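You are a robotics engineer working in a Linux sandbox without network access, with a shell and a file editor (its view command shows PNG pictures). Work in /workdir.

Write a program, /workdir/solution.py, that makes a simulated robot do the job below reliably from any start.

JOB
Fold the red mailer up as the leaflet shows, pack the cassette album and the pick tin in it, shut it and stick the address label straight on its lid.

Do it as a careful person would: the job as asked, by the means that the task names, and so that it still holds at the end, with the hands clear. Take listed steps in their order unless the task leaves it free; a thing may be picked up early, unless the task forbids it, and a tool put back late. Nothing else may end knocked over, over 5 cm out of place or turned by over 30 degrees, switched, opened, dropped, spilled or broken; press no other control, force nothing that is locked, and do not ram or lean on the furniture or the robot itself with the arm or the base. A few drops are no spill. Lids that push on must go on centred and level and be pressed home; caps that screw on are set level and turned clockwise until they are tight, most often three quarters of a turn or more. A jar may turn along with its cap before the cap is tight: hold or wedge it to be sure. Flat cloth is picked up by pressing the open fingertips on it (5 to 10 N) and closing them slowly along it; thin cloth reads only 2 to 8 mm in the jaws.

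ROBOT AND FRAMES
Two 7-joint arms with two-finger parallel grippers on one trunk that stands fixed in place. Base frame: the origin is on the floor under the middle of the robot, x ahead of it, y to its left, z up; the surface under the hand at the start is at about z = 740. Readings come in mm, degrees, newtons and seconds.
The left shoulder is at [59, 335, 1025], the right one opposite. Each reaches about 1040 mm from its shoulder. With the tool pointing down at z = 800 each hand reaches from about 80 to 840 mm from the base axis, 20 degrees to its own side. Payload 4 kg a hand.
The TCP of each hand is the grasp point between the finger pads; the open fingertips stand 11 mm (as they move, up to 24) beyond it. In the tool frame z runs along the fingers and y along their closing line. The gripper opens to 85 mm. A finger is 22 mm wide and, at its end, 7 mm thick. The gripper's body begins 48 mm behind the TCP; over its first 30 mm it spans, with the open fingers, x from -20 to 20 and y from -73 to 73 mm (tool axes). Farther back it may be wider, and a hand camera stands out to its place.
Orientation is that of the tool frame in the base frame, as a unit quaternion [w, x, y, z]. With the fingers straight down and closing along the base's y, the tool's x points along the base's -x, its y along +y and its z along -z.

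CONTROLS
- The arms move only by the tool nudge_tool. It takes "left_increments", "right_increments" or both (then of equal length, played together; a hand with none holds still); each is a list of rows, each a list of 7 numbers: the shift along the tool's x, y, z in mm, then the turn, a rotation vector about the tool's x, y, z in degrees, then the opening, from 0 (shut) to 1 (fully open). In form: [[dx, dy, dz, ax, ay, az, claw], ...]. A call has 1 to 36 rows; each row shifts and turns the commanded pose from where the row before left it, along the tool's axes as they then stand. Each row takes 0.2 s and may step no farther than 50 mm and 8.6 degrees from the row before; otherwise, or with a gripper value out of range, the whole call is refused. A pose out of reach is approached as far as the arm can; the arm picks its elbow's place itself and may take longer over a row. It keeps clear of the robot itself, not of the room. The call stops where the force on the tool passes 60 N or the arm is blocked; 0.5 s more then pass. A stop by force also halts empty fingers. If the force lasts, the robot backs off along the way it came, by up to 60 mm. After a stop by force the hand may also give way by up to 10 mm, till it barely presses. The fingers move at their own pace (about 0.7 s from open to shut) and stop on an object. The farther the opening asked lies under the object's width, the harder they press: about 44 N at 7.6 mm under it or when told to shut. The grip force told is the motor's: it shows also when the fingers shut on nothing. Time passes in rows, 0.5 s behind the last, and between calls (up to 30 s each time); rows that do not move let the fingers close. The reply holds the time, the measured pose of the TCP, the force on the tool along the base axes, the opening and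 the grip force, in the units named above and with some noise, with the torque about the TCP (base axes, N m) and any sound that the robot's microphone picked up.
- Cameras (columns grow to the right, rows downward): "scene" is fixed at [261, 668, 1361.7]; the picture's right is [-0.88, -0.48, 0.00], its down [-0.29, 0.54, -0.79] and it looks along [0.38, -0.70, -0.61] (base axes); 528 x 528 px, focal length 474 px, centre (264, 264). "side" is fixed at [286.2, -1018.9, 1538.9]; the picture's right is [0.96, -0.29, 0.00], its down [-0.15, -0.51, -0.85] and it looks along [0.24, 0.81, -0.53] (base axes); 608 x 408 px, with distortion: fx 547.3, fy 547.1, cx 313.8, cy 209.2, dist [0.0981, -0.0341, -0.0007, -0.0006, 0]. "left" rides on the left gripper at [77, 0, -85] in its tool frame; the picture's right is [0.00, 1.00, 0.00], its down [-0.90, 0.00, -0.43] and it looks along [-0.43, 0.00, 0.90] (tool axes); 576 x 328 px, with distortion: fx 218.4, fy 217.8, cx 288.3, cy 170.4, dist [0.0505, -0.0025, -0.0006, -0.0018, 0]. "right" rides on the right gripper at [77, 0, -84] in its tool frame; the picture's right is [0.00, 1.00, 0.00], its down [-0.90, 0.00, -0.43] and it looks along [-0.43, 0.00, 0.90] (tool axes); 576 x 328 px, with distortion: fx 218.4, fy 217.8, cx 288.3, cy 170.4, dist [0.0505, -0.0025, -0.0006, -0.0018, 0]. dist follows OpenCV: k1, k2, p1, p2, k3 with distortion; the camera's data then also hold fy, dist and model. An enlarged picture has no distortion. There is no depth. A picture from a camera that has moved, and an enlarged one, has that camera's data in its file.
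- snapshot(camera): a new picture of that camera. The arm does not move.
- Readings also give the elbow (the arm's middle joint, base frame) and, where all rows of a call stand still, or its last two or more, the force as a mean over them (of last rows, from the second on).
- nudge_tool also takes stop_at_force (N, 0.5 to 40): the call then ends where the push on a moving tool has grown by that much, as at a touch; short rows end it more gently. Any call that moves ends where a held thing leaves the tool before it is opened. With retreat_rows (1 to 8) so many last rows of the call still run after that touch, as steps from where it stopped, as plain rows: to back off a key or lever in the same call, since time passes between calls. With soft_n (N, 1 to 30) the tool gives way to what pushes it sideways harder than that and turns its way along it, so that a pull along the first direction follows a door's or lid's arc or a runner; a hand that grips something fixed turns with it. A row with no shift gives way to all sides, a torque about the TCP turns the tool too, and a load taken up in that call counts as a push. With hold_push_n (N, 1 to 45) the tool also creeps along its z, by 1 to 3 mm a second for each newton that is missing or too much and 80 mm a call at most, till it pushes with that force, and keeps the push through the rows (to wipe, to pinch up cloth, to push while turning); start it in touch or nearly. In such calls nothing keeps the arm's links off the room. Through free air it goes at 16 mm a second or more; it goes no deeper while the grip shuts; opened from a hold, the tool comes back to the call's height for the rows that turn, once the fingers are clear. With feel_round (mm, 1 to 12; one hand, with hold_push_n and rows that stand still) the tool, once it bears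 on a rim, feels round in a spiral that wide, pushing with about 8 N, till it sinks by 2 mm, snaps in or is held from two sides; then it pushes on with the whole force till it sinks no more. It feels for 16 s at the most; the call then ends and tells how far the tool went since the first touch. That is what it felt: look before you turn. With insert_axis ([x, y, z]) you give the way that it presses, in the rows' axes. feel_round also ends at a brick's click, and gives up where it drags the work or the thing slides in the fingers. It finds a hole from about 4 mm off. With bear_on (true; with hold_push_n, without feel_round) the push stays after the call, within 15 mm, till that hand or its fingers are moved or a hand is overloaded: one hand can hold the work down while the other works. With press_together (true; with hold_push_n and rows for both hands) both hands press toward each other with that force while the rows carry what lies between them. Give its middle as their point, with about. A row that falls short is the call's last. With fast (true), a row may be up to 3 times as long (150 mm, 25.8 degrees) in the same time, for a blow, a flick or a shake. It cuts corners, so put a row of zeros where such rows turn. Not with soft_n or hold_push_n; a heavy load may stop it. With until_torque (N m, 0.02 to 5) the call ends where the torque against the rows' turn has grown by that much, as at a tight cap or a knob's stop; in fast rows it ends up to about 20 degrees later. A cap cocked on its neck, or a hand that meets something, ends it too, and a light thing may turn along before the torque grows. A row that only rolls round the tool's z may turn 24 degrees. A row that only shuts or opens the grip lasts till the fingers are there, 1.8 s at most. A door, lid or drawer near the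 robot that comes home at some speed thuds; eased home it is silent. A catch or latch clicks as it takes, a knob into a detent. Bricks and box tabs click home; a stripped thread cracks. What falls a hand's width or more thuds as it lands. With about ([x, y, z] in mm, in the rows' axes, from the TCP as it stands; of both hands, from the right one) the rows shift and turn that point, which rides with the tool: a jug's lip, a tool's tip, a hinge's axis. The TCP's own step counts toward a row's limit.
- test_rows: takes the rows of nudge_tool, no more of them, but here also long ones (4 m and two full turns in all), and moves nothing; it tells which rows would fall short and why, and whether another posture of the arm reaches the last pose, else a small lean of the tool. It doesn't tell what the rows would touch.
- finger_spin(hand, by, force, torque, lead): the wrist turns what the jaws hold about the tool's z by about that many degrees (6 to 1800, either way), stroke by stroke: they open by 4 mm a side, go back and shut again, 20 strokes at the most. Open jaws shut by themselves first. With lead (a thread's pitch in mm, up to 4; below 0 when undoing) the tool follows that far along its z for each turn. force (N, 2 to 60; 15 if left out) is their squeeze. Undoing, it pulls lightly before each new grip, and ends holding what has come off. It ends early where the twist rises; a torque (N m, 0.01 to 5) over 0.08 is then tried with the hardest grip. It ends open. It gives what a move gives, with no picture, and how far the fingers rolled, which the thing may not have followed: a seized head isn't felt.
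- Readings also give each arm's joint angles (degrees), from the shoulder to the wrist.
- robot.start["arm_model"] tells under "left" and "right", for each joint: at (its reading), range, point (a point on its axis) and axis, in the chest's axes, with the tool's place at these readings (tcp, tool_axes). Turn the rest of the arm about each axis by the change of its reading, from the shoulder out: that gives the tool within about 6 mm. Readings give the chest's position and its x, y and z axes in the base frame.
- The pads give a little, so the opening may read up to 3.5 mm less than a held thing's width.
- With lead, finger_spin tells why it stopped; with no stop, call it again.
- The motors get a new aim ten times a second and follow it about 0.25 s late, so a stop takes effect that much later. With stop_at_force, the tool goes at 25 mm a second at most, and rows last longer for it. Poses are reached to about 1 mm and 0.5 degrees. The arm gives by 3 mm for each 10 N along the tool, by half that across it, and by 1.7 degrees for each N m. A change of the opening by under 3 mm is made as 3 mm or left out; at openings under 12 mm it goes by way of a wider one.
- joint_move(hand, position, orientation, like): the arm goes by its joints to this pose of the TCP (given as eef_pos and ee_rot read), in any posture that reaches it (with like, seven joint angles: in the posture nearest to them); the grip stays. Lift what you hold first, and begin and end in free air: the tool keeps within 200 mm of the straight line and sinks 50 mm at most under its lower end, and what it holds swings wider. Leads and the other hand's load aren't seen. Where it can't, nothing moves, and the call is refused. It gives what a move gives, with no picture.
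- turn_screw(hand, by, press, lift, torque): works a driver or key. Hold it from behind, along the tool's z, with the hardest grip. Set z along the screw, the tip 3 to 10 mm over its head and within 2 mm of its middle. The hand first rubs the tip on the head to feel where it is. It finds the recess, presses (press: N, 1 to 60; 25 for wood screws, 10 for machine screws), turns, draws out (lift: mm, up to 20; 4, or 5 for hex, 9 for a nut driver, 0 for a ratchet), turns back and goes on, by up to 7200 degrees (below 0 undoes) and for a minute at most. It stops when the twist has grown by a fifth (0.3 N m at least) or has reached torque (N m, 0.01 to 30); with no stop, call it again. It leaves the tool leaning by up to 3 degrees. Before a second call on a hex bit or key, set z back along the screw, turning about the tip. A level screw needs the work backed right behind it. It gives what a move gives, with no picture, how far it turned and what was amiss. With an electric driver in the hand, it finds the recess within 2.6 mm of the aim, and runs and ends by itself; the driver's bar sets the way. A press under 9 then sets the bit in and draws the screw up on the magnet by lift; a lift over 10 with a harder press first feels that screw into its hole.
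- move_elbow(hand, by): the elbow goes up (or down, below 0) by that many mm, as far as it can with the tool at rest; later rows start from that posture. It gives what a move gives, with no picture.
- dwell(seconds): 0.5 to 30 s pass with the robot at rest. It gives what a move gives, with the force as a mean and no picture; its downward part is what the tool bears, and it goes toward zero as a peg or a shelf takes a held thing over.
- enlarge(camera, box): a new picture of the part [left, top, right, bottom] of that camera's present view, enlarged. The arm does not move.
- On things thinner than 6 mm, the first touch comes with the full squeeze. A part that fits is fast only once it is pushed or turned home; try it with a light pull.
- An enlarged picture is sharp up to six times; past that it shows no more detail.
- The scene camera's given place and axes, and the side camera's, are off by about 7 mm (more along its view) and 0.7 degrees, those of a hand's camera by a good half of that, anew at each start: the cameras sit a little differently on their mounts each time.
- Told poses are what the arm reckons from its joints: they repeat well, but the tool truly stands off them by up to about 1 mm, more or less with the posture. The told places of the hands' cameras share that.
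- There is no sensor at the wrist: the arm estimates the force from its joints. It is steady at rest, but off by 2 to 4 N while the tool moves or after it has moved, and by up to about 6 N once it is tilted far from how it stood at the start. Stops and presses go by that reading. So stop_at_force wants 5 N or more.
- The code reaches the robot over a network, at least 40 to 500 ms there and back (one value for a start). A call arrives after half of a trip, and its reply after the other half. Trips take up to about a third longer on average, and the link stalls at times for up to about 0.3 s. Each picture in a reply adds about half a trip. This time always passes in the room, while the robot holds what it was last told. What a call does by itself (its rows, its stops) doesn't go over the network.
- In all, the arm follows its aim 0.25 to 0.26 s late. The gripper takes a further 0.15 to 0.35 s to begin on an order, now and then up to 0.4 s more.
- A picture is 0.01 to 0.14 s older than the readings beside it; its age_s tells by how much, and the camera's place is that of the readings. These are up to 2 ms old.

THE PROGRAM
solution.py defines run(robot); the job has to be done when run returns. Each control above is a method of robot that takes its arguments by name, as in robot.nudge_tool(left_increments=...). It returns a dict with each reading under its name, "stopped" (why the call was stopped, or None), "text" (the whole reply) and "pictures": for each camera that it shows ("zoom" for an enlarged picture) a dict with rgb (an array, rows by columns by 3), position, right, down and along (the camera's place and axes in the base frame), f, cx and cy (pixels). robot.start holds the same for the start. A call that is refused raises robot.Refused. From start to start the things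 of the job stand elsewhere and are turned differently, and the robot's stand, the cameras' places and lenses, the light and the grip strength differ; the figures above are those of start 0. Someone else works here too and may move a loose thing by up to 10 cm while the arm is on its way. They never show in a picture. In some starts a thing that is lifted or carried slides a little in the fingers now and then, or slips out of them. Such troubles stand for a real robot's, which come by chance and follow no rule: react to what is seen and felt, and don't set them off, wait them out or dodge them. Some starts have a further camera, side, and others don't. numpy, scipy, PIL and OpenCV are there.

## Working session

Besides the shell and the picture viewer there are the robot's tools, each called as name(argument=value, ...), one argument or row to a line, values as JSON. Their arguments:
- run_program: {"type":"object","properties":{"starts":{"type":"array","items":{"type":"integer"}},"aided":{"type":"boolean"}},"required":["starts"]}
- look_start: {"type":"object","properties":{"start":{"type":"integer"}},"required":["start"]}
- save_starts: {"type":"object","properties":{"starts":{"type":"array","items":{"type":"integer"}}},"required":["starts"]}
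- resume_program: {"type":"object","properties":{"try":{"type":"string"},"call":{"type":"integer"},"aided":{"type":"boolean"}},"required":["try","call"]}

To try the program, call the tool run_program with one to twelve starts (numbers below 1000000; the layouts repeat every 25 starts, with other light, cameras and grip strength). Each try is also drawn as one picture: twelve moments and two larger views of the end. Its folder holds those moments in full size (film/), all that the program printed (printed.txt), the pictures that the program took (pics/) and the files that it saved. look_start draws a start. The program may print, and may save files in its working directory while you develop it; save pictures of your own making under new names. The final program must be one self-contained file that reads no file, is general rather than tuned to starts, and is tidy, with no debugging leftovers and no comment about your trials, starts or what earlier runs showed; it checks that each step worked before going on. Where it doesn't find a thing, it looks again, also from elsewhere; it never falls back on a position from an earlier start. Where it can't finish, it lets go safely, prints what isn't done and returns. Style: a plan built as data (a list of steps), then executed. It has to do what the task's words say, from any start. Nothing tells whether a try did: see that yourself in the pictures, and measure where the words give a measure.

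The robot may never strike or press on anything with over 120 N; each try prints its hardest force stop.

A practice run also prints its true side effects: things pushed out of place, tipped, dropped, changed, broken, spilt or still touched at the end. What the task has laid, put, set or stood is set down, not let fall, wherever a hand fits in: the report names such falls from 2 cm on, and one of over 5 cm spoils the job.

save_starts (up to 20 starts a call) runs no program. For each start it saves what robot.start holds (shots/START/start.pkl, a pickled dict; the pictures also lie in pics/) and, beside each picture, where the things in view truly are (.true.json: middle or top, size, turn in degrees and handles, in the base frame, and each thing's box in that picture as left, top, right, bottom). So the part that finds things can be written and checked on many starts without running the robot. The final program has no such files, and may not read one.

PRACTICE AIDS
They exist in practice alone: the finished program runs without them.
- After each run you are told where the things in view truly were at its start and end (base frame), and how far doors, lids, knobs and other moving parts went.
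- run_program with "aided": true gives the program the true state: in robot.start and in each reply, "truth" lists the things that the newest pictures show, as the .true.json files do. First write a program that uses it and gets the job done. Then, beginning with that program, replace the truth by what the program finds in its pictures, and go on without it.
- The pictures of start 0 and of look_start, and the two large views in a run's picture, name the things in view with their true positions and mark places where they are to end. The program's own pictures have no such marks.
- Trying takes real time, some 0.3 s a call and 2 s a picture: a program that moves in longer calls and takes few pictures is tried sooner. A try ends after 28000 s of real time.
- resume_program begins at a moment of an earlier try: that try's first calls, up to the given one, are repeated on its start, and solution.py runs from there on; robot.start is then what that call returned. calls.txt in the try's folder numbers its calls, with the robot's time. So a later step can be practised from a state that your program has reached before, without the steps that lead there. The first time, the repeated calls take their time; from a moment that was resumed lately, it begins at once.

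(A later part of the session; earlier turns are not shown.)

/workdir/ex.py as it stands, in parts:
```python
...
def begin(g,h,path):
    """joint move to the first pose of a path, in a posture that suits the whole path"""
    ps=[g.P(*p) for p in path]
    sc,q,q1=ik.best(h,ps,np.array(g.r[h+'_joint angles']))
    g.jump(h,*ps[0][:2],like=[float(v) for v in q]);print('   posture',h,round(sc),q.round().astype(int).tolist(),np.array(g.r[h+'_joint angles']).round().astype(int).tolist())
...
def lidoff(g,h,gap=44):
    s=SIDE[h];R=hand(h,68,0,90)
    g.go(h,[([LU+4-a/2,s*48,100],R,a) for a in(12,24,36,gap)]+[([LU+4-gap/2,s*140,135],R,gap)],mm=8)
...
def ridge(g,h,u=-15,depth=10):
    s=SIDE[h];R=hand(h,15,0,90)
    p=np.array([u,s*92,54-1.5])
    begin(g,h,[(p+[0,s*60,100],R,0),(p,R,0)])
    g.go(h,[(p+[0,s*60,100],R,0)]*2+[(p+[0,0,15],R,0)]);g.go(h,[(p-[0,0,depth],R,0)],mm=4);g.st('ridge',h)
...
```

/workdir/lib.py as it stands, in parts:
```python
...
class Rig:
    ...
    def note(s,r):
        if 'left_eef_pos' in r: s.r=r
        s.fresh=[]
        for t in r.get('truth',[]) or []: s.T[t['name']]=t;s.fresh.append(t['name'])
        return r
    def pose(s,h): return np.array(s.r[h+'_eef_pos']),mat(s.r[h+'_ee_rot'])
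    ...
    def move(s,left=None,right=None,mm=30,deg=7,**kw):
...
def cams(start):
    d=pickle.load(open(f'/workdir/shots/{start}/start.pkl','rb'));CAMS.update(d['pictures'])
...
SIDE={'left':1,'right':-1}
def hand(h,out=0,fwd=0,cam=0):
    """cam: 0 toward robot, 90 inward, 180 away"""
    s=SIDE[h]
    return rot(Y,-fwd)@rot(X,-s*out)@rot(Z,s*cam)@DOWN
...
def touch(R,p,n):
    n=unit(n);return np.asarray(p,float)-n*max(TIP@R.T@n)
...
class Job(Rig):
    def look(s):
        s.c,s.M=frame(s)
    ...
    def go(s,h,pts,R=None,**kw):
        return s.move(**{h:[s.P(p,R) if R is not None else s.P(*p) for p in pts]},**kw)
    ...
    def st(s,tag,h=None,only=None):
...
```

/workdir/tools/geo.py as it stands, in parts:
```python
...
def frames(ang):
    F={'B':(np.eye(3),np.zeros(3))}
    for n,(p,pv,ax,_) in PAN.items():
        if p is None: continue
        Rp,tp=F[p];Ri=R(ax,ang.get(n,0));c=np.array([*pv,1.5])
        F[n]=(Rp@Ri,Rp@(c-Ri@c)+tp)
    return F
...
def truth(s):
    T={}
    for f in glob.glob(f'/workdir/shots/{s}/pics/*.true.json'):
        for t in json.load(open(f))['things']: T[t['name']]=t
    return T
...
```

View /workdir/view/leaf.png

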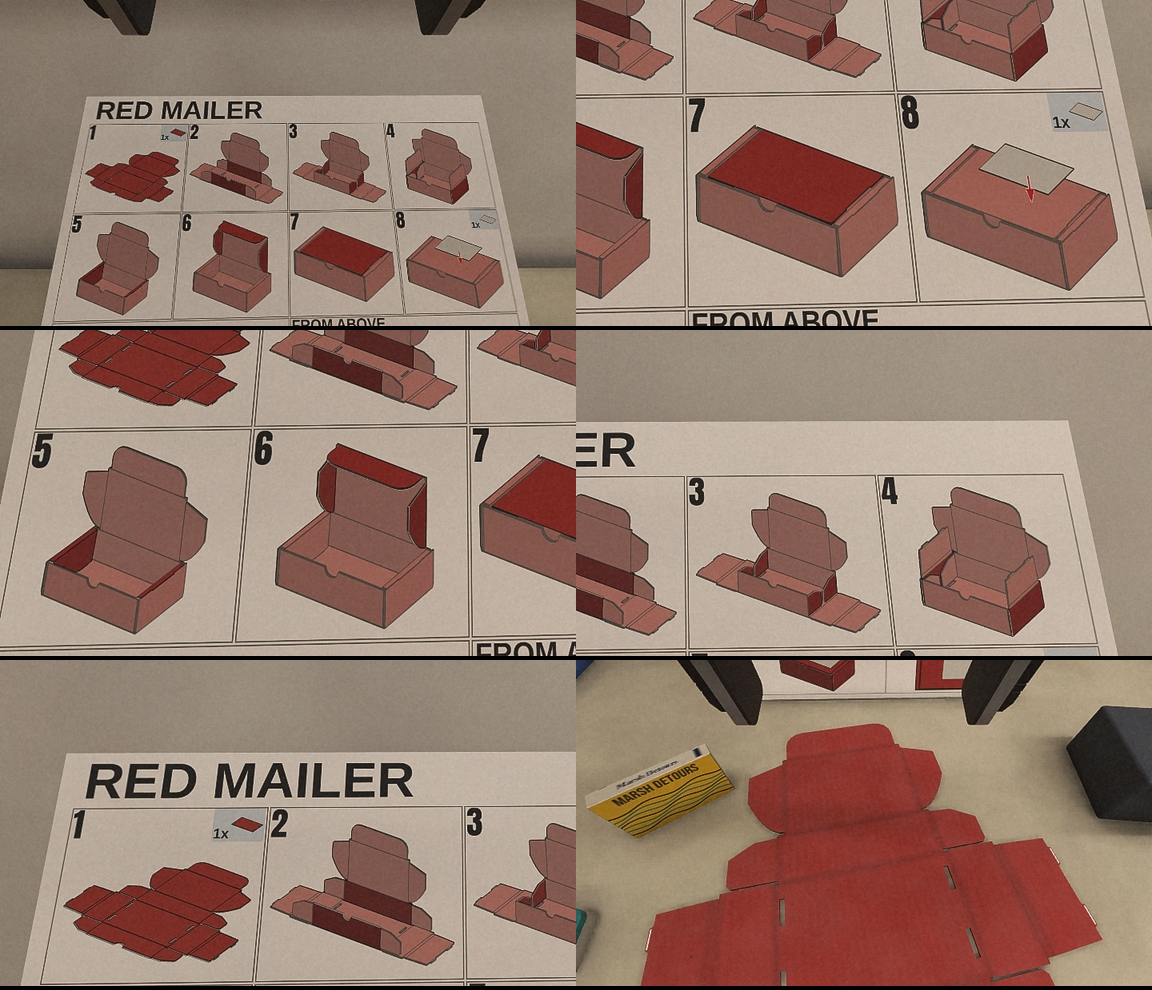

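View /workdir/start0/pics/000_scene.png

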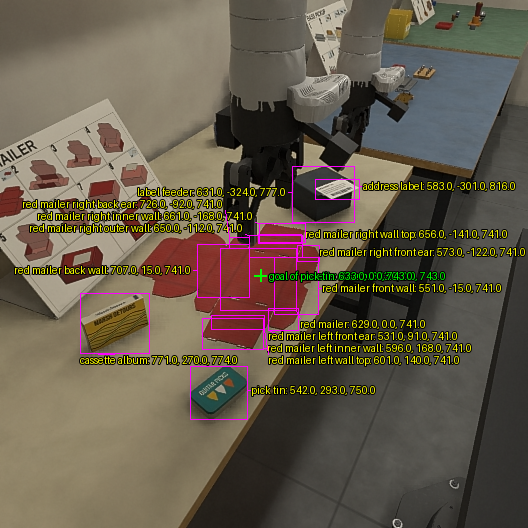

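```bash
cd /workdir; cat tools/geo.py; echo -----; cat tools/ik.py; echo ----; cat tools/kin.py; echo ----; cat tools/cam.py; echo ----; cat tools/last.sh; echo ----; cat tools/sheet.py; echo; echo ---- 049; cat runs/049_start22/solution.py; echo ---- 038; cat runs/038_start22/solution.py
```

```text
import numpy as np, json, glob, pickle
from scipy.spatial.transform import Rotation as Rot
def R(ax,deg): return Rot.from_rotvec(np.array(ax,float)*np.radians(deg)).as_matrix()
def mir(p): return [(u,-v) for u,v in p]
EARF=[(-56,85),(-56,129.5),(-60.5,133.5),(-86,133.5),(-100,109),(-102,85)]
EARB=[(57,85),(57,129.5),(61.5,133.5),(87.5,133.5),(101.5,109),(103,85)]
WING=[(106,77),(112,93),(128,109),(151,117),(188,117),(201,77)]
OUT=[(-55.5,88.5),(-55.5,139.5),(55.5,139.5),(55.5,88.5)]
TOP=[(-51.5,139.5),(-51.5,146),(51.5,146),(51.5,139.5)]
INN=[(-51.5,146),(-47.5,193),(-38,193),(-37,196),(-19,196),(-18,193),(18,193),(19,196),(37,196),(38,193),(47.5,193),(51.5,146)]
# name: parent, pivot(u,v), axis, polygon
PAN={'B':(None,None,None,[(-54,-88),(54,-88),(54,88),(-54,88)]),
'FW':('B',(-54,0),(0,1,0),[(-54,-85),(-104,-85),(-104,85),(-54,85)]),
'BW':('B',(54,0),(0,-1,0),[(54,-85),(105,-85),(105,85),(54,85)]),
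'L':('BW',(105,0),(0,-1,0),[(105,-76),(209,-76),(209,76),(105,76)]),
'TF':('L',(209,0),(0,-1,0),[(209,-70.5),(235,-70.5),(247,-65),(253,-52),(253,52),(247,65),(235,70.5),(209,70.5)])}
for s,n,f in((1,'L',lambda p:p),(-1,'R',mir)):
    ax=(s,0,0)
    PAN[n+'FE']=('FW',(0,s*85),ax,f(EARF));PAN[n+'BE']=('BW',(0,s*85),ax,f(EARB));PAN[n+'LW']=('L',(0,s*77),ax,f(WING))
    PAN[n+'OW']=('B',(0,s*88.5),ax,f(OUT));PAN[n+'WT']=(n+'OW',(0,s*139.5),ax,f(TOP));PAN[n+'IW']=(n+'WT',(0,s*146),ax,f(INN))
def frames(ang):
    F={'B':(np.eye(3),np.zeros(3))}
    for n,(p,pv,ax,_) in PAN.items():
        if p is None: continue
        Rp,tp=F[p];Ri=R(ax,ang.get(n,0));c=np.array([*pv,1.5])
        F[n]=(Rp@Ri,Rp@(c-Ri@c)+tp)
    return F
def polys(ang):
    F=frames(ang)
    return {n:np.array([[u,v,1.5] for u,v in PAN[n][3]])@F[n][0].T+F[n][1] for n in PAN}
def truth(s):
    T={}
    for f in glob.glob(f'/workdir/shots/{s}/pics/*.true.json'):
        for t in json.load(open(f))['things']: T[t['name']]=t
    return T
def start(s): return pickle.load(open(f'/workdir/shots/{s}/start.pkl','rb'))
-----
import sys;sys.path[:0]=['/workdir','/workdir/tools']
from lib import *
from kin import Kin
import geo
D=geo.start(22)
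K={h:Kin(D['arm_model'][h]) for h in('left','right')}
def ik(h,p,R,q,it=60,ref=None):
    k=K[h];q=np.array(q,float)
    for _ in range(it):
        t,Rt,P,A=k.fk(q)
        e=np.r_[(p-t)/300,Rot.from_matrix(R@Rt.T).as_rotvec()]
        J=np.vstack([np.cross(A,t-P).T/300,A.T])
        Ji=J.T@np.linalg.inv(J@J.T+1e-3*np.eye(6))
        dq=Ji@e
        if ref is not None: dq+=(np.eye(7)-np.linalg.pinv(J)@J)@np.radians(ref-q)*.3
        n=np.abs(dq).max()
        if n>.3: dq*=.3/n
        q=np.clip(q+np.degrees(dq),k.rng[:,0],k.rng[:,1])
        if n<2e-4: break
    t,Rt,P,A=k.fk(q)
    return q,np.linalg.norm(p-t)+np.degrees(Rot.from_matrix(R@Rt.T).magnitude())
def sols(h,p,R,n=30):
    k=K[h];out=[];rng=np.random.default_rng(0)
    for i in range(n):
        q0=rng.uniform(k.rng[:,0],k.rng[:,1])*.7;q0[0]*=.4;q0[1]=60;q0[2]*=.7
        q,e=ik(h,p,R,q0,120)
        if e<1: out.append(q)
    return out

def track(h,ps,q):
    q=np.array(q,float);p,R=ps[0][:2];Q=[q];worst=0
    for p1,R1,*_ in ps[1:]:
        rv=Rot.from_matrix(R.T@R1).as_rotvec();n=int(max(np.linalg.norm(p1-p)/25,np.linalg.norm(rv)/.1))+1
        for t in np.linspace(0,1,n+1)[1:]:
            q,e=ik(h,p+(p1-p)*t,R@Rot.from_rotvec(rv*t).as_matrix(),q,8);Q.append(q);worst=max(worst,e)
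        p,R=p1,R1
    return np.array(Q),worst
def score(h,Q):
    k=K[h];m=np.minimum(Q-k.rng[:,0],k.rng[:,1]-Q).min()
    E=np.array([k.fk(q)[2][3] for q in Q[::3]]);s=SIDE[h]
    return min(m,np.abs(Q[:,5]).min()+5,(E[:,2].min()-880)/5,(E[:,1]*s+np.maximum(E[:,0]-100,0)).min()/5,30)
def best(h,ps,near=None,n=24,show=False):
    out=[]
    for q in sols(h,*ps[0][:2],n):
        if q[1]<0: continue
        Q,e=track(h,ps,q)
        sc=score(h,Q)-e*3-(0 if near is None else np.abs(q-near).max()/40)
        out.append((sc,q,Q[-1]))
    out.sort(key=lambda t:-t[0])
    if show:
        for sc,a,b in out[:4]: print('  %.0f'%sc,a.round(),b.round())
    return out[0]
----
import numpy as np, pickle
from scipy.spatial.transform import Rotation as Rot
def rotm(ax,a):
    K=np.array([[0,-ax[2],ax[1]],[ax[2],0,-ax[0]],[-ax[1],ax[0],0]])
    return np.eye(3)+np.sin(a)*K+(1-np.cos(a))*K@K
class Kin:
    def __init__(s,m,chest=(0,0,1024.8)):
        s.at=np.array(m['at']);s.rng=np.array(m['range']);s.pt=np.array(m['point'])+chest
        s.ax=np.array(m['axis']);s.ax/=np.linalg.norm(s.ax,axis=1)[:,None]
        s.tcp=np.array(m['tcp'])+chest;s.R0=np.array(m['tool_axes']).T
    def fk(s,q):
        R=np.eye(3);t=np.zeros(3);P=[];A=[]
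        for i in range(7):
            P.append(R@s.pt[i]+t);A.append(R@s.ax[i])
            Ri=rotm(s.ax[i],np.radians(q[i]-s.at[i]))
            t=R@(s.pt[i]-Ri@s.pt[i])+t;R=R@Ri
        return R@s.tcp+t,R@s.R0,np.array(P),np.array(A)
if __name__=='__main__':
    d=pickle.load(open('shots/0/start.pkl','rb'))
    for h in('left','right'):
        k=Kin(d['arm_model'][h])
        p,R,P,A=k.fk(np.zeros(7));print(p,R.round(2),P.round(1),A.round(3),sep='\n')
    print(k.fk([23.4, 49.8, -20.3, 38.5, 33.6, 69.6, 141.1])[:2])
----
import numpy as np, cv2, json
from PIL import Image
def load(path):
    p=json.load(open(path+'.json'));p['rgb']=np.array(Image.open(path+'.png').convert('RGB'));return p
def project(p,X):
    X=np.asarray(X,float)-np.asarray(p['position'])
    z=X@np.asarray(p['along']);x=X@np.asarray(p['right'])/z;y=X@np.asarray(p['down'])/z
    if 'dist' in p:
        k1,k2,p1,p2,k3=p['dist'];r2=x*x+y*y;g=1+k1*r2+k2*r2**2+k3*r2**3
        x,y=x*g+2*p1*x*y+p2*(r2+2*x*x),y*g+p1*(r2+2*y*y)+2*p2*x*y
    return np.stack([p['cx']+p['f']*x,p['cy']+p.get('fy',p['f'])*y],-1)
def ortho(p,xr,yr,z,res=1.0):
    xs=np.arange(xr[1],xr[0],-res);ys=np.arange(yr[1],yr[0],-res)
    X,Y=np.meshgrid(xs,ys,indexing='ij')
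    uv=project(p,np.stack([X,Y,np.full_like(X,z)],-1)).astype(np.float32)
    return cv2.remap(p['rgb'],uv[...,0]-.5,uv[...,1]-.5,cv2.INTER_LINEAR)
----
#!/bin/bash
d=$(ls -d /workdir/runs/*/ | sort | tail -1); echo $d; cut -c1-${1:-200} $d/printed.txt
----
import sys,glob
from PIL import Image,ImageDraw
d=sorted(glob.glob('/workdir/runs/*/'))[-1] if len(sys.argv)<2 or sys.argv[1]=='-' else glob.glob(f'/workdir/runs/{sys.argv[1]}*/')[0]
fs=[f for f in sorted(glob.glob(d+'pics/*.png')) if not f.split('/')[-1].startswith('000')]
if len(sys.argv)>2: fs=fs[slice(*[int(x) if x else None for x in sys.argv[2].split(':')])]
n=len(fs);cols=1 if n==1 else 2 if n<=4 else 3 if n<=9 else 4
w=int(sys.argv[3]) if len(sys.argv)>3 else min(560,1600//cols)
ims=[Image.open(f) for f in fs];ims=[i.resize((w,int(i.height*w/i.width))) for i in ims];h=max(i.height for i in ims)
W=Image.new('RGB',(cols*w,-(-n//cols)*h))
for j,(f,i) in enumerate(zip(fs,ims)):
    ImageDraw.Draw(i).text((3,3),f.split('/')[-1][:-4],fill=(0,255,0));W.paste(i,((j%cols)*w,(j//cols)*h))
W.save('/workdir/view/sheet.png');print(d,n)

---- 049
import sys;sys.path[:0]=['/workdir','/workdir/tools']
from ex import *
def run(robot):
    g=Job(robot);cams(22);g.note(robot.snapshot(camera='right'));g.look()
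    h='right';R=hand(h,25,0)
    def lid(a,r=75):
        Q,t=geo.frames({'BW':90,'L':a})['L'];return (touch(R,Q@[105+r,-30,0]+t,Q[:,2]),R,0)
    def S(t): g.note(robot.snapshot(camera='right'));g.st(t,['left','right'])
    RG=hand('left',25,28,90)
    def guide(a,th,r):
        Q,t=geo.frames({'BW':90,'L':a,'TF':th})['TF'];return (touch(RG,Q@[209+r,35,0]+t,Q[:,2]),RG,0)
    g.go('left',[([-100,130,110],RG,0),([-100,40,110],RG,0),guide(50,70,28)]);g.go('left',[guide(50,90,28),guide(52,108,26)],mm=4);S('guide')
    g.move(left=[g.P(*guide(a,108,r)) for a,r in((58,24),(66,20),(75,15))],right=[g.P(*lid(a)) for a in(58,66,75)],mm=4);S('75')
    g.go('left',[([-90,35,90],RG,0),([-100,120,120],RG,0)],mm=8)
    for a in(84,90,93,96):
        g.go(h,[lid(a)],mm=4);g.st(str(a),h)
    g.note(robot.dwell(seconds=10));g.note(robot.snapshot(camera='left'))
    g.go(h,[lid(80)],mm=4);S('80')
    g.go(h,[lid(50)],mm=4);S('50')
    g.go(h,[([0,-100,200],R,0)]);g.note(robot.snapshot(camera='left'));g.st('off')
---- 038
import sys;sys.path[:0]=['/workdir','/workdir/tools']
from ex import *
def run(robot):
    g=Job(robot);cams(22);g.note(robot.snapshot(camera='scene'));g.look()
    h='right';R=hand(h)
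    g.go('left',[([-10,150,160],hand('left',20),0)])
    g.go(h,[([-9,-85.2,28],R,0)],mm=3)
    g.c=np.array([565.,0,740]);g.M=np.eye(3)
    g.go(h,[([-9,-85.2,28],R,0),([-9,-85.2,22],R,0)],mm=8);g.st('moved',h);g.look()
    RL=hand('left',25,25)
    def lid(a):
        R_,t=geo.frames(dict(BW=86,L=a))['L'];return (touch(RL,R_@[105+70,35,3]+t,-R_[:,2]),RL,0)
    g.go('left',[([0,100,150],RL,0)]+[lid(a) for a in range(20,-61,-10)],mm=10);g.st('lid','left')
    g.note(robot.dwell(seconds=4));g.note(robot.snapshot(camera='left'));g.st('lid')
    g.go('left',[lid(-40),lid(-20),lid(0),([0,100,230],RL,40)]);g.note(robot.snapshot(camera='left'));g.st('lid')
    g.go(h,[([-9,-85.2,24],R,a) for a in(10,20,30,30)]+[([-9,-85.2,100],R,30),([-40,-250,200],R,30)])
    g.note(robot.snapshot(camera='scene'));g.st('free');g.look()
    c,yaw=thing(g,'cassette album')
    h='left'
    R0=rot(Z,yaw+180)@DOWN
    spot=np.array([740.,170,740]);az=-10
    M=rot(Z,az)
    def lay(a,dz=0,gap=0,out=0):
        Q=M@rot(Y,-a);R=Q@rot(Z,90)@DOWN
        return W(spot+Q@[8.5,0,47+out]+[0,0,dz],R,17)[:2]+(gap,)
    pick=[W([*c[:2],860],R0,50),W([*c[:2],787],R0,50)]
    beginw(g,h,pick+[lay(0,20),lay(62)])
    g.move(left=pick[:1]*2+pick[1:],mm=15)
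    p=W([*c[:2],787],R0,17)[0]
    g.move(left=[(p,R0,a) for a in(35,25,15,8,8,8)]);txt(g,h)
    g.move(left=[(p+[0,0,15],R0,8),lay(0,15,8),lay(62,12,8)],mm=15,deg=5);thing(g,'cassette album')
    g.move(left=[lay(62,0,8)],mm=3);thing(g,'cassette album');g.st('down',h)
    g.move(left=[lay(62,0,a) for a in(16,22,22)]);thing(g,'cassette album')
    Q=M@rot(Y,-62);R=Q@rot(Z,90)@DOWN
    R2=M@rot(Y,-45)@rot(Z,90)@DOWN
    def low(tip,R): return (spot+M@np.array(tip)-R[:,2]*tiplen(22)+(R[:,1]*np.sign(R[2,1]))*11,R,22)
    g.move(left=[low([-55,0,24],R)],mm=4);thing(g,'cassette album')
    g.move(left=[low([-62,0,10],R2)],mm=3,deg=3);thing(g,'cassette album')
    g.move(left=[low([-80,0,10],R2)],mm=3);thing(g,'cassette album');g.st('laid',h)
    g.move(left=[low([-100,0,120],R2)]);g.note(robot.snapshot(camera='scene'));thing(g,'cassette album')
```

```bash
cd /workdir; cat >> ex.py <<'EOF'
def ang(g,n): return g.T['red mailer '+n]['now']
def shut3(g,h,v=10,r=25):
    s=SIDE[h];R=hand(h,20,0);RG=hand(h,20,28)
    def lid(a,r=75):
        Q,t=geo.frames({'BW':91,'L':a})['L'];return (touch(R,Q@[105+r,v,0]+t,Q[:,2]),R,0)
    def guide(a,th,r=r):
        Q,t=geo.frames({'BW':87,'L':a,'TF':th})['TF'];return (touch(RG,Q@[209+r,v,0]+t,Q[:,2]),RG,0)
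    def S(t): g.note(g.robot.snapshot(camera=h));g.st(t,h)
    g.go(h,[([110,s*140,190],R,0),([110,v,170],R),lid(-30)])
    g.go(h,[lid(a) for a in range(-15,71,5)],mm=10);S('70')
    g.go(h,[lid(50),lid(30),([0,v,175],R,0),([-60,v,165],RG,0)],mm=15);S('up')
    a0=ang(g,'lid')
    g.go(h,[guide(a0,45),guide(a0,65)],mm=6);S('touch')
    g.go(h,[guide(a0+3,85),guide(a0+8,100),guide(55,108),guide(62,110)],mm=3);S('62')
    g.go(h,[guide(70,110),guide(78,106)],mm=3);S('78')
    g.go(h,[(guide(78,106)[0]+[-12,0,2],RG),([-75,v,110],RG)],mm=4);S('free')
    g.go(h,[([-30,v,110],R),lid(65,85)]);g.go(h,[lid(a,85) for a in(75,85,92,95)],mm=3);S('home')
    g.note(g.robot.dwell(seconds=25))
    g.go(h,[lid(70,85),([0,s*100,150],R,0)],mm=6);S('off')
EOF
cat > solution.py <<'EOF'
import sys;sys.path[:0]=['/workdir','/workdir/tools']
from ex import *
def run(robot):
    g=Job(robot);cams(22);g.note(robot.snapshot(camera='right'));g.look()
    print(list(g.T))
    shut3(g,'right')
    p,Rl=g.pose('left');g.move(left=[(p+[0,0,12],Rl),(p+[0,50,100],Rl)],mm=8);g.note(robot.dwell(seconds=20));g.note(robot.snapshot(camera='left'));g.st('end')
EOF
python -c "
import sys;sys.path[:0]=['/workdir','/workdir/tools']
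import geo;print(list(geo.truth(22)))"
```

```text
['red mailer', 'cassette album', 'red mailer inside', 'pick tin', 'address label', 'red mailer left inner wall', 'red mailer left front ear', 'red mailer left wall top', 'red mailer left outer wall', 'red mailer left back ear', 'red mailer right front ear', 'red mailer front wall', 'red mailer right wall top', 'red mailer right outer wall', 'red mailer right inner wall', 'red mailer left lid wing']
```

resume_program(
  try="050_start22",
  call=209,
  aided=true,
)

```text
start 22: the program ran to its end; ended at 745 s after 23 calls; force stops 0; side effects: order picks was dropped, not set down; pick tin was let fall 7 cm into its place; picture: runs/052_start22/film.png
truly, at the start (base frame, mm): red mailer middle [633.0, 1.0, 741.0], turned -85.0 degrees; cassette album middle [741.0, 218.0, 774.0], turned -69.0 degrees; red mailer inside top [637.0, 2.0, 743.0], turned -85.0 degrees; pick tin middle [746.0, 333.0, 750.0], turned -102.0 degrees; address label middle [728.0, -198.0, 816.0], turned -106.0 degrees; red mailer left inner wall middle [619.0, 172.0, 741.0], turned to 0.0 degrees (shut 90.0, open 0.0); red mailer left front ear middle [546.0, 103.0, 741.0], turned to -0.0 degrees (shut 90.0, open 0.0); red mailer left wall top middle [621.0, 144.0, 741.0], turned to 0.0 degrees (shut 90.0, open 0.0); red mailer left outer wall middle [624.0, 115.0, 741.0], turned to -0.0 degrees (shut 90.0, open 0.0); red mailer left back ear middle [702.0, 116.0, 741.0], turned to 0.0 degrees (shut 90.0, open 0.0); red mailer right front ear middle [565.0, -113.0, 741.0], turned to -0.0 degrees (shut 90.0, open 0.0); red mailer front wall middle [555.0, -5.0, 741.0], turned to 0.0 degrees (shut 90.0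, open 0.0); red mailer right wall top middle [646.0, -141.0, 741.0], turned to 0.0 degrees (shut 90.0, open 0.0); red mailer right outer wall middle [643.0, -112.0, 741.0], turned to -0.0 degrees (shut 90.0, open 0.0); red mailer right inner wall middle [648.0, -169.0, 741.0], turned to 0.0 degrees (shut 90.0, open 0.0); red mailer left lid wing middle [783.0, 110.0, 741.0], turned to 0.0 degrees (shut 90.0, open 0.0)
truly, at the end (base frame, mm): red mailer middle [571.0, -9.0, 741.0], turned -82.0 degrees; cassette album middle [565.0, -14.0, 751.0], turned -79.0 degrees; red mailer inside top [575.0, -9.0, 743.0], turned -82.0 degrees; pick tin middle [696.0, 308.0, 750.0], turned -97.0 degrees; address label middle [728.0, -198.0, 816.0], turned -106.0 degrees; red mailer right lid wing middle [595.0, -84.0, 827.0], turned to 89.0 degrees (shut 90.0, open 0.0); red mailer left lid wing middle [575.0, 65.0, 827.0], turned to 103.3 degrees (shut 90.0, open 0.0); red mailer tuck flap middle [550.0, -12.0, 877.0], turned to 63.3 degrees (shut 90.0, open 0.0); red mailer right wall top middle [582.0, -94.0, 792.0], turned to 90.9 degrees (shut 90.0, open 0.0); red mailer left wall top middle [559.0, 75.0, 792.0], turned to 92.9 degrees (shut 90.0, open 0.0); red mailer lid middle [600.0, -5.0, 836.0], turned to 38.5 degrees (shut 90.0, open 0.0); red mailer right front ear middle [550.0, -98.0, 768.0], turned to 89.4 degrees (shut 90.0, open 0.0); red mailer right outer wall middle [582.0, -97.0, 767.0], turned to 89.4 degrees (shut 90.0, open 0.0); red mailer right inner wall middle [581.0, -90.0, 767.0], turned to 88.3 degrees (shut 90.0, open 0.0); red mailer left outer wall middle [559.0, 78.0, 767.0], turned to 89.4 degrees (shut 90.0, open 0.0); red mailer left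 front ear middle [527.0, 71.0, 768.0], turned to 89.4 degrees (shut 90.0, open 0.0)
truly, parts that move: red mailer left inner wall turns from 90 (shut) to 0 (open) degrees: 0 at the start, 0 to 86.3 on the way, 86.3 at the end; red mailer left front ear turns from 90 (shut) to 0 (open) degrees: -0 at the start, -0 to 90.1 on the way, 89.4 at the end; red mailer left wall top turns from 90 (shut) to 0 (open) degrees: 0 at the start, 0 to 92.9 on the way, 92.9 at the end; red mailer left outer wall turns from 90 (shut) to 0 (open) degrees: -0 at the start, -0 to 90.5 on the way, 89.4 at the end; red mailer left back ear turns from 90 (shut) to 0 (open) degrees: 0 at the start, 0 to 89.7 on the way, 89.5 at the end; red mailer right front ear turns from 90 (shut) to 0 (open) degrees: -0 at the start, -0 to 89.4 on the way, 89.4 at the end; red mailer front wall turns from 90 (shut) to 0 (open) degrees: 0 at the start, 0 to 85 on the way, 85 at the end; red mailer right wall top turns from 90 (shut) to 0 (open) degrees: 0 at the start, 0 to 91 on the way, 90.9 at the end
['red mailer', 'cassette album', 'red mailer inside', 'pick tin', 'address label', 'red mailer left wall top', 'red mailer left outer wall', 'red mailer left front ear', 'red mailer left inner wall', 'red mailer left back ear', 'red mailer left lid wing', 'red mailer front wall', 'red mailer back wall', 'red mailer lid', 'red mailer tuck flap', 'red mailer right lid wing']
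657 70 box[561, -10, 741] 3 0 | BW=92 FW=85 L=67 LFE=89 LIW=86 LLW=103 LOW=90 LWT=93 RLW=89 RWT=91 TF=61 | r[-14.7  10.2  84.9] F[ 2.  -3.1  1.7] e1  
661 up box[561, -10, 741] 2 0 | BW=92 FW=85 L=35 LFE=90 LIW=86 LLW=103 LOW=90 LWT=93 RLW=89 RWT=91 TF=61 | r[-58.9   9.8 165.6] F[ 0.9 -0.5  0.7] e1  
665 touch box[561, -10, 741] 2 0 | BW=92 FW=85 L=35 LFE=90 LIW=86 LLW=103 LOW=90 LWT=93 RLW=89 RWT=91 TF=61 | r[-22.9   8.6 145.5] F[0.7 0.1 1.4] e2  
671 62 box[563, -10, 741] 3 0 | FW=85 L=73 LFE=90 LIW=86 LLW=103 LOW=90 LWT=93 RFE=89 RLW=89 RWT=91 TF=64 | r[-49.8   9.   84. ] F[-2.  -2.1  5.3] e2  
674 78 box[563, -10, 741] 3 0 | FW=85 L=88 LFE=90 LIW=86 LLW=103 LOW=90 LWT=93 RFE=89 RLW=89 RWT=91 TF=37 | r[-55.    9.2  58.3] F[-2.1 -2.7  8.7] e4  
679 free box[563, -10, 741] 3 0 | BW=87 FW=85 L=51 LFE=90 LIW=86 LLW=103 LOW=90 LWT=93 RFE=89 RLW=89 TF=54 | r[-73.5   8.4 109.4] F[ 0.6 -1.2 -1. ] e2  
686 home box[570, -10, 741] 7 0 | FW=85 L=52 LFE=90 LIW=86 LLW=103 LOW=89 LWT=93 RFE=89 RLW=89 RWT=91 TF=118 | r[-33.3   7.9  48.2] F[-3.6 -2.1  4. ] e3  
719 off box[571, -9, 741] 8 0 | BW=85 FW=85 L=38 LFE=89 LIW=86 LLW=103 LOW=89 LWT=93 RLW=89 RWT=91 TF=63 | r[  -0.  -101.5  149.8] F[-0.3  0.7  0.7] e2  
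744 end box[571, -9, 741] 8 0 | L=38 LFE=89 LLW=103 LOW=89 LWT=93 RFE=89 RIW=88 RLW=89 ROW=89 RWT=91 TF=63 |
```

```bash
cd /workdir; cat >> ex.py <<'EOF'
def guide(h,a,th,r,v=0,bw=87):
    RG=hand(h,20,np.interp(a,[10,70],[0,28]))
    Q,t=geo.frames({'BW':bw,'L':a,'TF':th})['TF'];return (touch(RG,Q@[209+r,v,0]+t,Q[:,2]),RG,0)
def flap4(g,h,top=112,r=25):
    s=SIDE[h]
    path=[([20,s*170,190],hand(h,20),0),([110,s*120,220],hand(h,20),0)]+[guide(h,4,a,np.interp(a,[0,80,90],[36,36,r]),bw=85) for a in np.linspace(-30,top,16)]
    begin(g,h,path+[guide(h,78,108,25)])
    g.go(h,path[:3]);g.go(h,path[3:],mm=8);g.note(g.robot.snapshot(camera=h));g.st('flap',h)
def shut4(g,h,top=112,r=25):
    s=SIDE[h];R=hand(h,20,0)
    def S(t): g.note(g.robot.snapshot(camera=h));g.st(t,h)
    def lid(a,r=75):
        Q,t=geo.frames({'BW':88,'L':a})['L'];return (touch(R,Q@[105+r,0,0]+t,Q[:,2]),R,0)
    g.go(h,[guide(h,a,top,r) for a in range(8,41,4)],mm=8);S('40')
    g.go(h,[guide(h,a,top,r) for a in range(44,65,4)],mm=8);S('64')
    g.go(h,[guide(h,70,top,r),guide(h,76,top-2,r),guide(h,80,top-8,r)],mm=3);S('80')
    p,RG,_=guide(h,80,top-8,r)
    g.go(h,[(p+[-8,0,0],RG),(p+[-16,0,2],RG),([-80,0,110],RG)],mm=4);S('free')
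    g.go(h,[([-30,0,110],R),lid(65,85)]);g.go(h,[lid(a,85) for a in(75,85,92,96)],mm=3);S('home')
    g.note(g.robot.dwell(seconds=25))
    g.go(h,[lid(70,85),([0,s*100,150],R,0)],mm=6);S('off')
EOF
cat > solution.py <<'EOF'
import sys;sys.path[:0]=['/workdir','/workdir/tools']
from ex import *
def run(robot):
    g=Job(robot);cams(22);g.note(robot.snapshot(camera='right'));g.look();g.st('start',['left','right'])
    flap4(g,'right')
    lidoff(g,'left',76);g.note(robot.snapshot(camera='right'));g.st('lidoff');g.look()
    ridge(g,'left');g.note(robot.snapshot(camera='right'));g.look()
    shut4(g,'right')
    p,Rl=g.pose('left');g.move(left=[(p+[0,0,12],Rl),(p+[0,50,100],Rl)],mm=8);g.note(robot.dwell(seconds=20));g.note(robot.snapshot(camera='left'));g.st('end')
EOF
```

```text
(no output)
```

resume_program(
  try="047_start22",
  call=196,
  aided=true,
)

```text
start 22: the program ran to its end; ended at 728 s after 28 calls; force stops 0; side effects: order picks was dropped, not set down; pick tin was let fall 7 cm into its place; picture: runs/053_start22/film.png
truly, at the start (base frame, mm): red mailer middle [633.0, 1.0, 741.0], turned -85.0 degrees; cassette album middle [741.0, 218.0, 774.0], turned -69.0 degrees; red mailer inside top [637.0, 2.0, 743.0], turned -85.0 degrees; pick tin middle [746.0, 333.0, 750.0], turned -102.0 degrees; address label middle [728.0, -198.0, 816.0], turned -106.0 degrees; red mailer left inner wall middle [619.0, 172.0, 741.0], turned to 0.0 degrees (shut 90.0, open 0.0); red mailer left front ear middle [546.0, 103.0, 741.0], turned to -0.0 degrees (shut 90.0, open 0.0); red mailer left wall top middle [621.0, 144.0, 741.0], turned to 0.0 degrees (shut 90.0, open 0.0); red mailer left outer wall middle [624.0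, 115.0, 741.0], turned to -0.0 degrees (shut 90.0, open 0.0); red mailer left back ear middle [702.0, 116.0, 741.0], turned to 0.0 degrees (shut 90.0, open 0.0); red mailer right front ear middle [565.0, -113.0, 741.0], turned to -0.0 degrees (shut 90.0, open 0.0); red mailer front wall middle [555.0, -5.0, 741.0], turned to 0.0 degrees (shut 90.0, open 0.0); red mailer right wall top middle [646.0, -141.0, 741.0], turned to 0.0 degrees (shut 90.0, open 0.0); red mailer right outer wall middle [643.0, -112.0, 741.0], turned to -0.0 degrees (shut 90.0, open 0.0); red mailer right inner wall middle [648.0, -169.0, 741.0], turned to 0.0 degrees (shut 90.0, open 0.0); red mailer left lid wing middle [783.0, 110.0, 741.0], turned to 0.0 degrees (shut 90.0, open 0.0)
truly, at the end (base frame, mm): red mailer middle [579.0, -7.0, 741.0], turned -83.0 degrees; cassette album middle [573.0, -12.0, 751.0], turned -80.0 degrees; red mailer inside top [583.0, -7.0, 743.0], turned -83.0 degrees; pick tin middle [696.0, 308.0, 750.0], turned -97.0 degrees; address label middle [728.0, -198.0, 816.0], turned -106.0 degrees; red mailer right lid wing middle [603.0, -82.0, 829.0], turned to 89.0 degrees (shut 90.0, open 0.0); red mailer tuck flap middle [561.0, -10.0, 879.0], turned to 65.7 degrees (shut 90.0, open 0.0); red mailer left lid wing middle [585.0, 67.0, 829.0], turned to 103.3 degrees (shut 90.0, open 0.0); red mailer right wall top middle [589.0, -92.0, 792.0], turned to 91.0 degrees (shut 90.0, open 0.0); red mailer left wall top middle [568.0, 77.0, 792.0], turned to 92.9 degrees (shut 90.0, open 0.0); red mailer lid middle [610.0, -3.0, 837.0], turned to 36.5 degrees (shut 90.0, open 0.0); red mailer right front ear middle [557.0, -96.0, 768.0], turned to 89.4 degrees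 (shut 90.0, open 0.0); red mailer right outer wall middle [590.0, -95.0, 767.0], turned to 89.4 degrees (shut 90.0, open 0.0); red mailer right inner wall middle [589.0, -88.0, 767.0], turned to 88.2 degrees (shut 90.0, open 0.0); red mailer right back ear middle [622.0, -88.0, 768.0], turned to 89.4 degrees (shut 90.0, open 0.0); red mailer left outer wall middle [568.0, 81.0, 767.0], turned to 89.4 degrees (shut 90.0, open 0.0)
truly, parts that move: red mailer left inner wall turns from 90 (shut) to 0 (open) degrees: 0 at the start, 0 to 86.3 on the way, 86.3 at the end; red mailer left front ear turns from 90 (shut) to 0 (open) degrees: -0 at the start, -0 to 89.4 on the way, 89.4 at the end; red mailer left wall top turns from 90 (shut) to 0 (open) degrees: 0 at the start, 0 to 92.9 on the way, 92.9 at the end; red mailer left outer wall turns from 90 (shut) to 0 (open) degrees: -0 at the start, -0 to 89.5 on the way, 89.4 at the end; red mailer left back ear turns from 90 (shut) to 0 (open) degrees: 0 at the start, 0 to 89.4 on the way, 89.4 at the end; red mailer right front ear turns from 90 (shut) to 0 (open) degrees: -0 at the start, -0 to 89.4 on the way, 89.4 at the end; red mailer front wall turns from 90 (shut) to 0 (open) degrees: 0 at the start, 0 to 85 on the way, 85 at the end; red mailer right wall top turns from 90 (shut) to 0 (open) degrees: 0 at the start, 0 to 91 on the way, 91 at the end
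616 start box[567, -6, 741] 1 0 | L=4 LBE=89 LIW=86 LLW=172 LOW=89 LWT=93 RBE=89 RLW=89 ROW=89 RWT=91 TF=1 | l[ 58.9  54.1 100. ] F[1.4 3.7 2.5] e0 r[  23.1 -120.   115.3] F[-0.6 -2.4  2.4] e0  
   posture right 24 [-29, 63, -86, 76, 49, 79, 135] [-29, 62, -84, 76, 47, 77, 136]
628 flap box[567, -6, 741] 0 0 | BW=85 L=5 LBE=89 LFE=89 LIW=86 LLW=172 LOW=89 LWT=93 RLW=89 RWT=91 TF=91 | r[ 34.    0.5 158.8] F[-0.7 -0.2  5.6] e4  
633 lidoff box[567, -9, 741] 2 0 | BW=85 L=4 LBE=89 LFE=89 LIW=86 LLW=104 LOW=89 LWT=93 RLW=89 RWT=91 TF=92 |  
   posture left 28 [50, 50, 73, 91, 118, -84, -61] [50, 48, 70, 90, 120, -82, -62]
645 ridge box[567, -9, 741] 2 0 | BW=85 FW=85 L=4 LBE=89 LFE=89 LIW=86 LLW=104 LOW=89 LWT=93 RLW=89 TF=92 | l[-14.6  92.   52.1] F[-3.6  3.4 19.5] e10  
650 40 box[567, -9, 741] 2 0 | FW=85 L=44 LBE=89 LFE=89 LIW=86 LLW=103 LOW=90 LWT=93 RLW=89 RWT=91 TF=87 | r[-30.5   1.9 123.4] F[-0.4  0.7  5.5] e5  
653 64 box[570, -9, 741] 2 0 | FW=85 L=69 LBE=89 LFE=89 LIW=86 LLW=103 LOW=89 LWT=93 RFE=89 RLW=89 TF=84 | r[-51.8   1.2  81.8] F[-2.4 -1.   4.5] e3  
657 80 box[573, -9, 741] 4 0 | FW=85 L=85 LBE=89 LFE=89 LIW=86 LLW=103 LOW=89 LWT=93 RFE=89 RLW=89 TF=58 | r[-59.    0.   55.5] F[-4.5 -4.4 10. ] e5  
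662 free box[573, -9, 741] 4 0 | BW=85 FW=85 L=47 LBE=89 LFE=89 LIW=86 LLW=103 LOW=89 LWT=93 RLW=89 TF=54 | r[-78.9  -0.4 110.6] F[ 1.1 -1.5 -1.1] e1  
669 home box[578, -7, 741] 7 0 | FW=85 L=48 LBE=89 LFE=89 LIW=86 LLW=103 LOW=89 LWT=93 RLW=89 RWT=91 TF=118 | r[-28.5  -0.6  52.6] F[-2.3 -1.8  3.7] e2  
702 off box[579, -7, 741] 7 0 | FW=85 L=36 LBE=89 LFE=89 LIW=86 LLW=103 LOW=89 LWT=93 RLW=89 RWT=91 TF=66 | r[   1.  -100.4  151.6] F[-0.2 -0.1 -0.8] e2  
727 end box[579, -7, 741] 7 0 | L=36 LLW=103 LOW=89 LWT=93 RBE=89 RFE=89 RIW=88 RLW=89 ROW=89 RWT=91 TF=66 |
```

```bash
cd /workdir; python tools/sheet.py - 0:6; python - <<'EOF'
import sys;sys.path[:0]=['/workdir','/workdir/tools']
from ex import *
for a in(60,80,90,100,112): print(a,guide('right',4,a,25,bw=85)[0])
Q,t=geo.frames({'BW':85,'L':4,'TF':112})['TF'];print(Q@[209,0,1.5]+t,Q@[234,0,0]+t,Q[:,2])
print(hand('right',20))
EOF
```

```text
/workdir/runs/053_start22/ 6
60 [ 43.6   0.  177.1]
80 [ 36.9   0.  166.9]
90 [ 35.3   0.  160.8]
100 [ 34.7   0.  157.9]
112 [ 34.2   0.  154.5]
[ 60.3   0.  156.3] [ 36.4   0.  148.7] [ 0.4  0.  -0.9]
[[-1.   0.   0. ]
 [ 0.   0.9  0.3]
 [ 0.   0.3 -0.9]]
```

View /workdir/view/sheet.png

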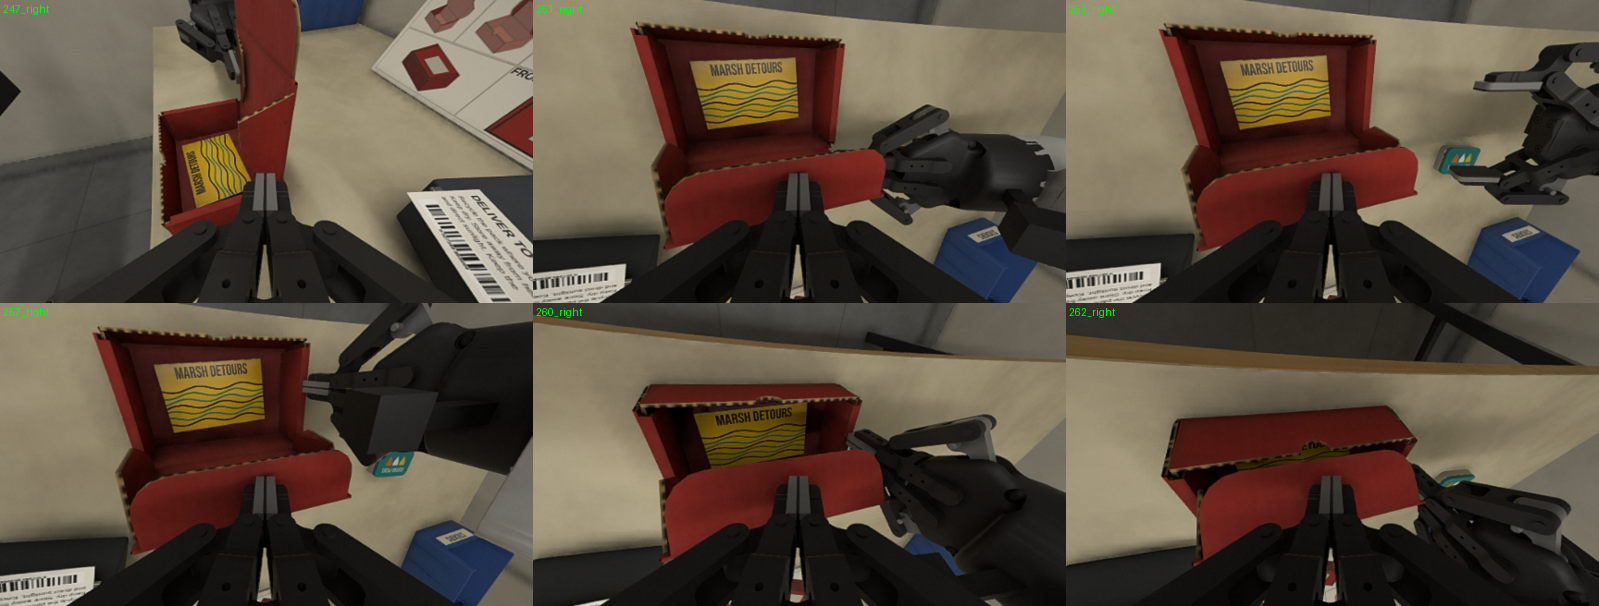

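```bash
cd /workdir; cat >> ex.py <<'EOF'
def guide(h,a,th,r,v=0,bw=87):
    RG=hand(h,20,np.interp(a,[10,70],[0,28]))
    Q,t=geo.frames({'BW':bw,'L':a,'TF':th})['TF'];n=Q[:,2]
    e=np.interp(bw+a+th,[150,190],[-1,1])*11*-RG[:,0]
    return (touch(RG,Q@[209+r,v,0]+t-(e-n*(e@n)),n),RG,0)
def flap4(g,h,top=118,r=32):
    s=SIDE[h]
    path=[([20,s*170,190],hand(h,20),0),([110,s*120,220],hand(h,20),0)]+[guide(h,4,a,r,bw=85) for a in np.linspace(-30,top,16)]
    begin(g,h,path+[guide(h,78,108,25)])
    g.go(h,path[:3]);g.go(h,path[3:],mm=8);g.note(g.robot.snapshot(camera=h));g.st('flap',h)
def shut4(g,h,top=118,r=32):
    s=SIDE[h];R=hand(h,20,0)
    def S(t): g.note(g.robot.snapshot(camera=h));g.st(t,h)
    def lid(a,r=75):
        Q,t=geo.frames({'BW':88,'L':a})['L'];return (touch(R,Q@[105+r,0,0]+t,Q[:,2]),R,0)
    g.go(h,[guide(h,a,top,r) for a in range(8,41,4)],mm=8);S('40')
    g.go(h,[guide(h,a,top,r) for a in range(44,65,4)],mm=8);S('64')
    g.go(h,[guide(h,70,top,r),guide(h,75,top-2,r)],mm=3);S('75')
    p,RG,_=guide(h,75,top-2,r)
    g.go(h,[(p+[-8,0,-1],RG),(p+[-18,0,2],RG),([-80,0,110],RG)],mm=4);S('free')
    g.go(h,[([-30,0,110],R),lid(65,85)]);g.go(h,[lid(a,85) for a in(75,85,92,96)],mm=3);S('home')
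    g.note(g.robot.dwell(seconds=25))
    g.go(h,[lid(70,85),([0,s*100,150],R,0)],mm=6);S('off')
EOF
python - <<'EOF'
import sys;sys.path[:0]=['/workdir','/workdir/tools']
from ex import *
for a in(-30,0,30,60,80,90,100,118): print(a,guide('right',4,a,32,bw=85)[0])
for a in(40,64,70,75): print(a,guide('right',a,118,32)[0])
EOF
```

```text
-30 [ 91.5   0.  181.5]
0 [ 73.4   0.  188.3]
30 [ 58.1   0.  185.6]
60 [ 45.7   0.  175.8]
80 [ 30.5   0.  168.1]
90 [ 23.4   0.  161. ]
100 [ 17.6   0.  155.2]
118 [ 19.1   0.  145. ]
40 [-32.8   0.  105.1]
64 [-47.4   0.   66.2]
70 [-48.4   0.   55.8]
75 [-48.6   0.   47.5]
```

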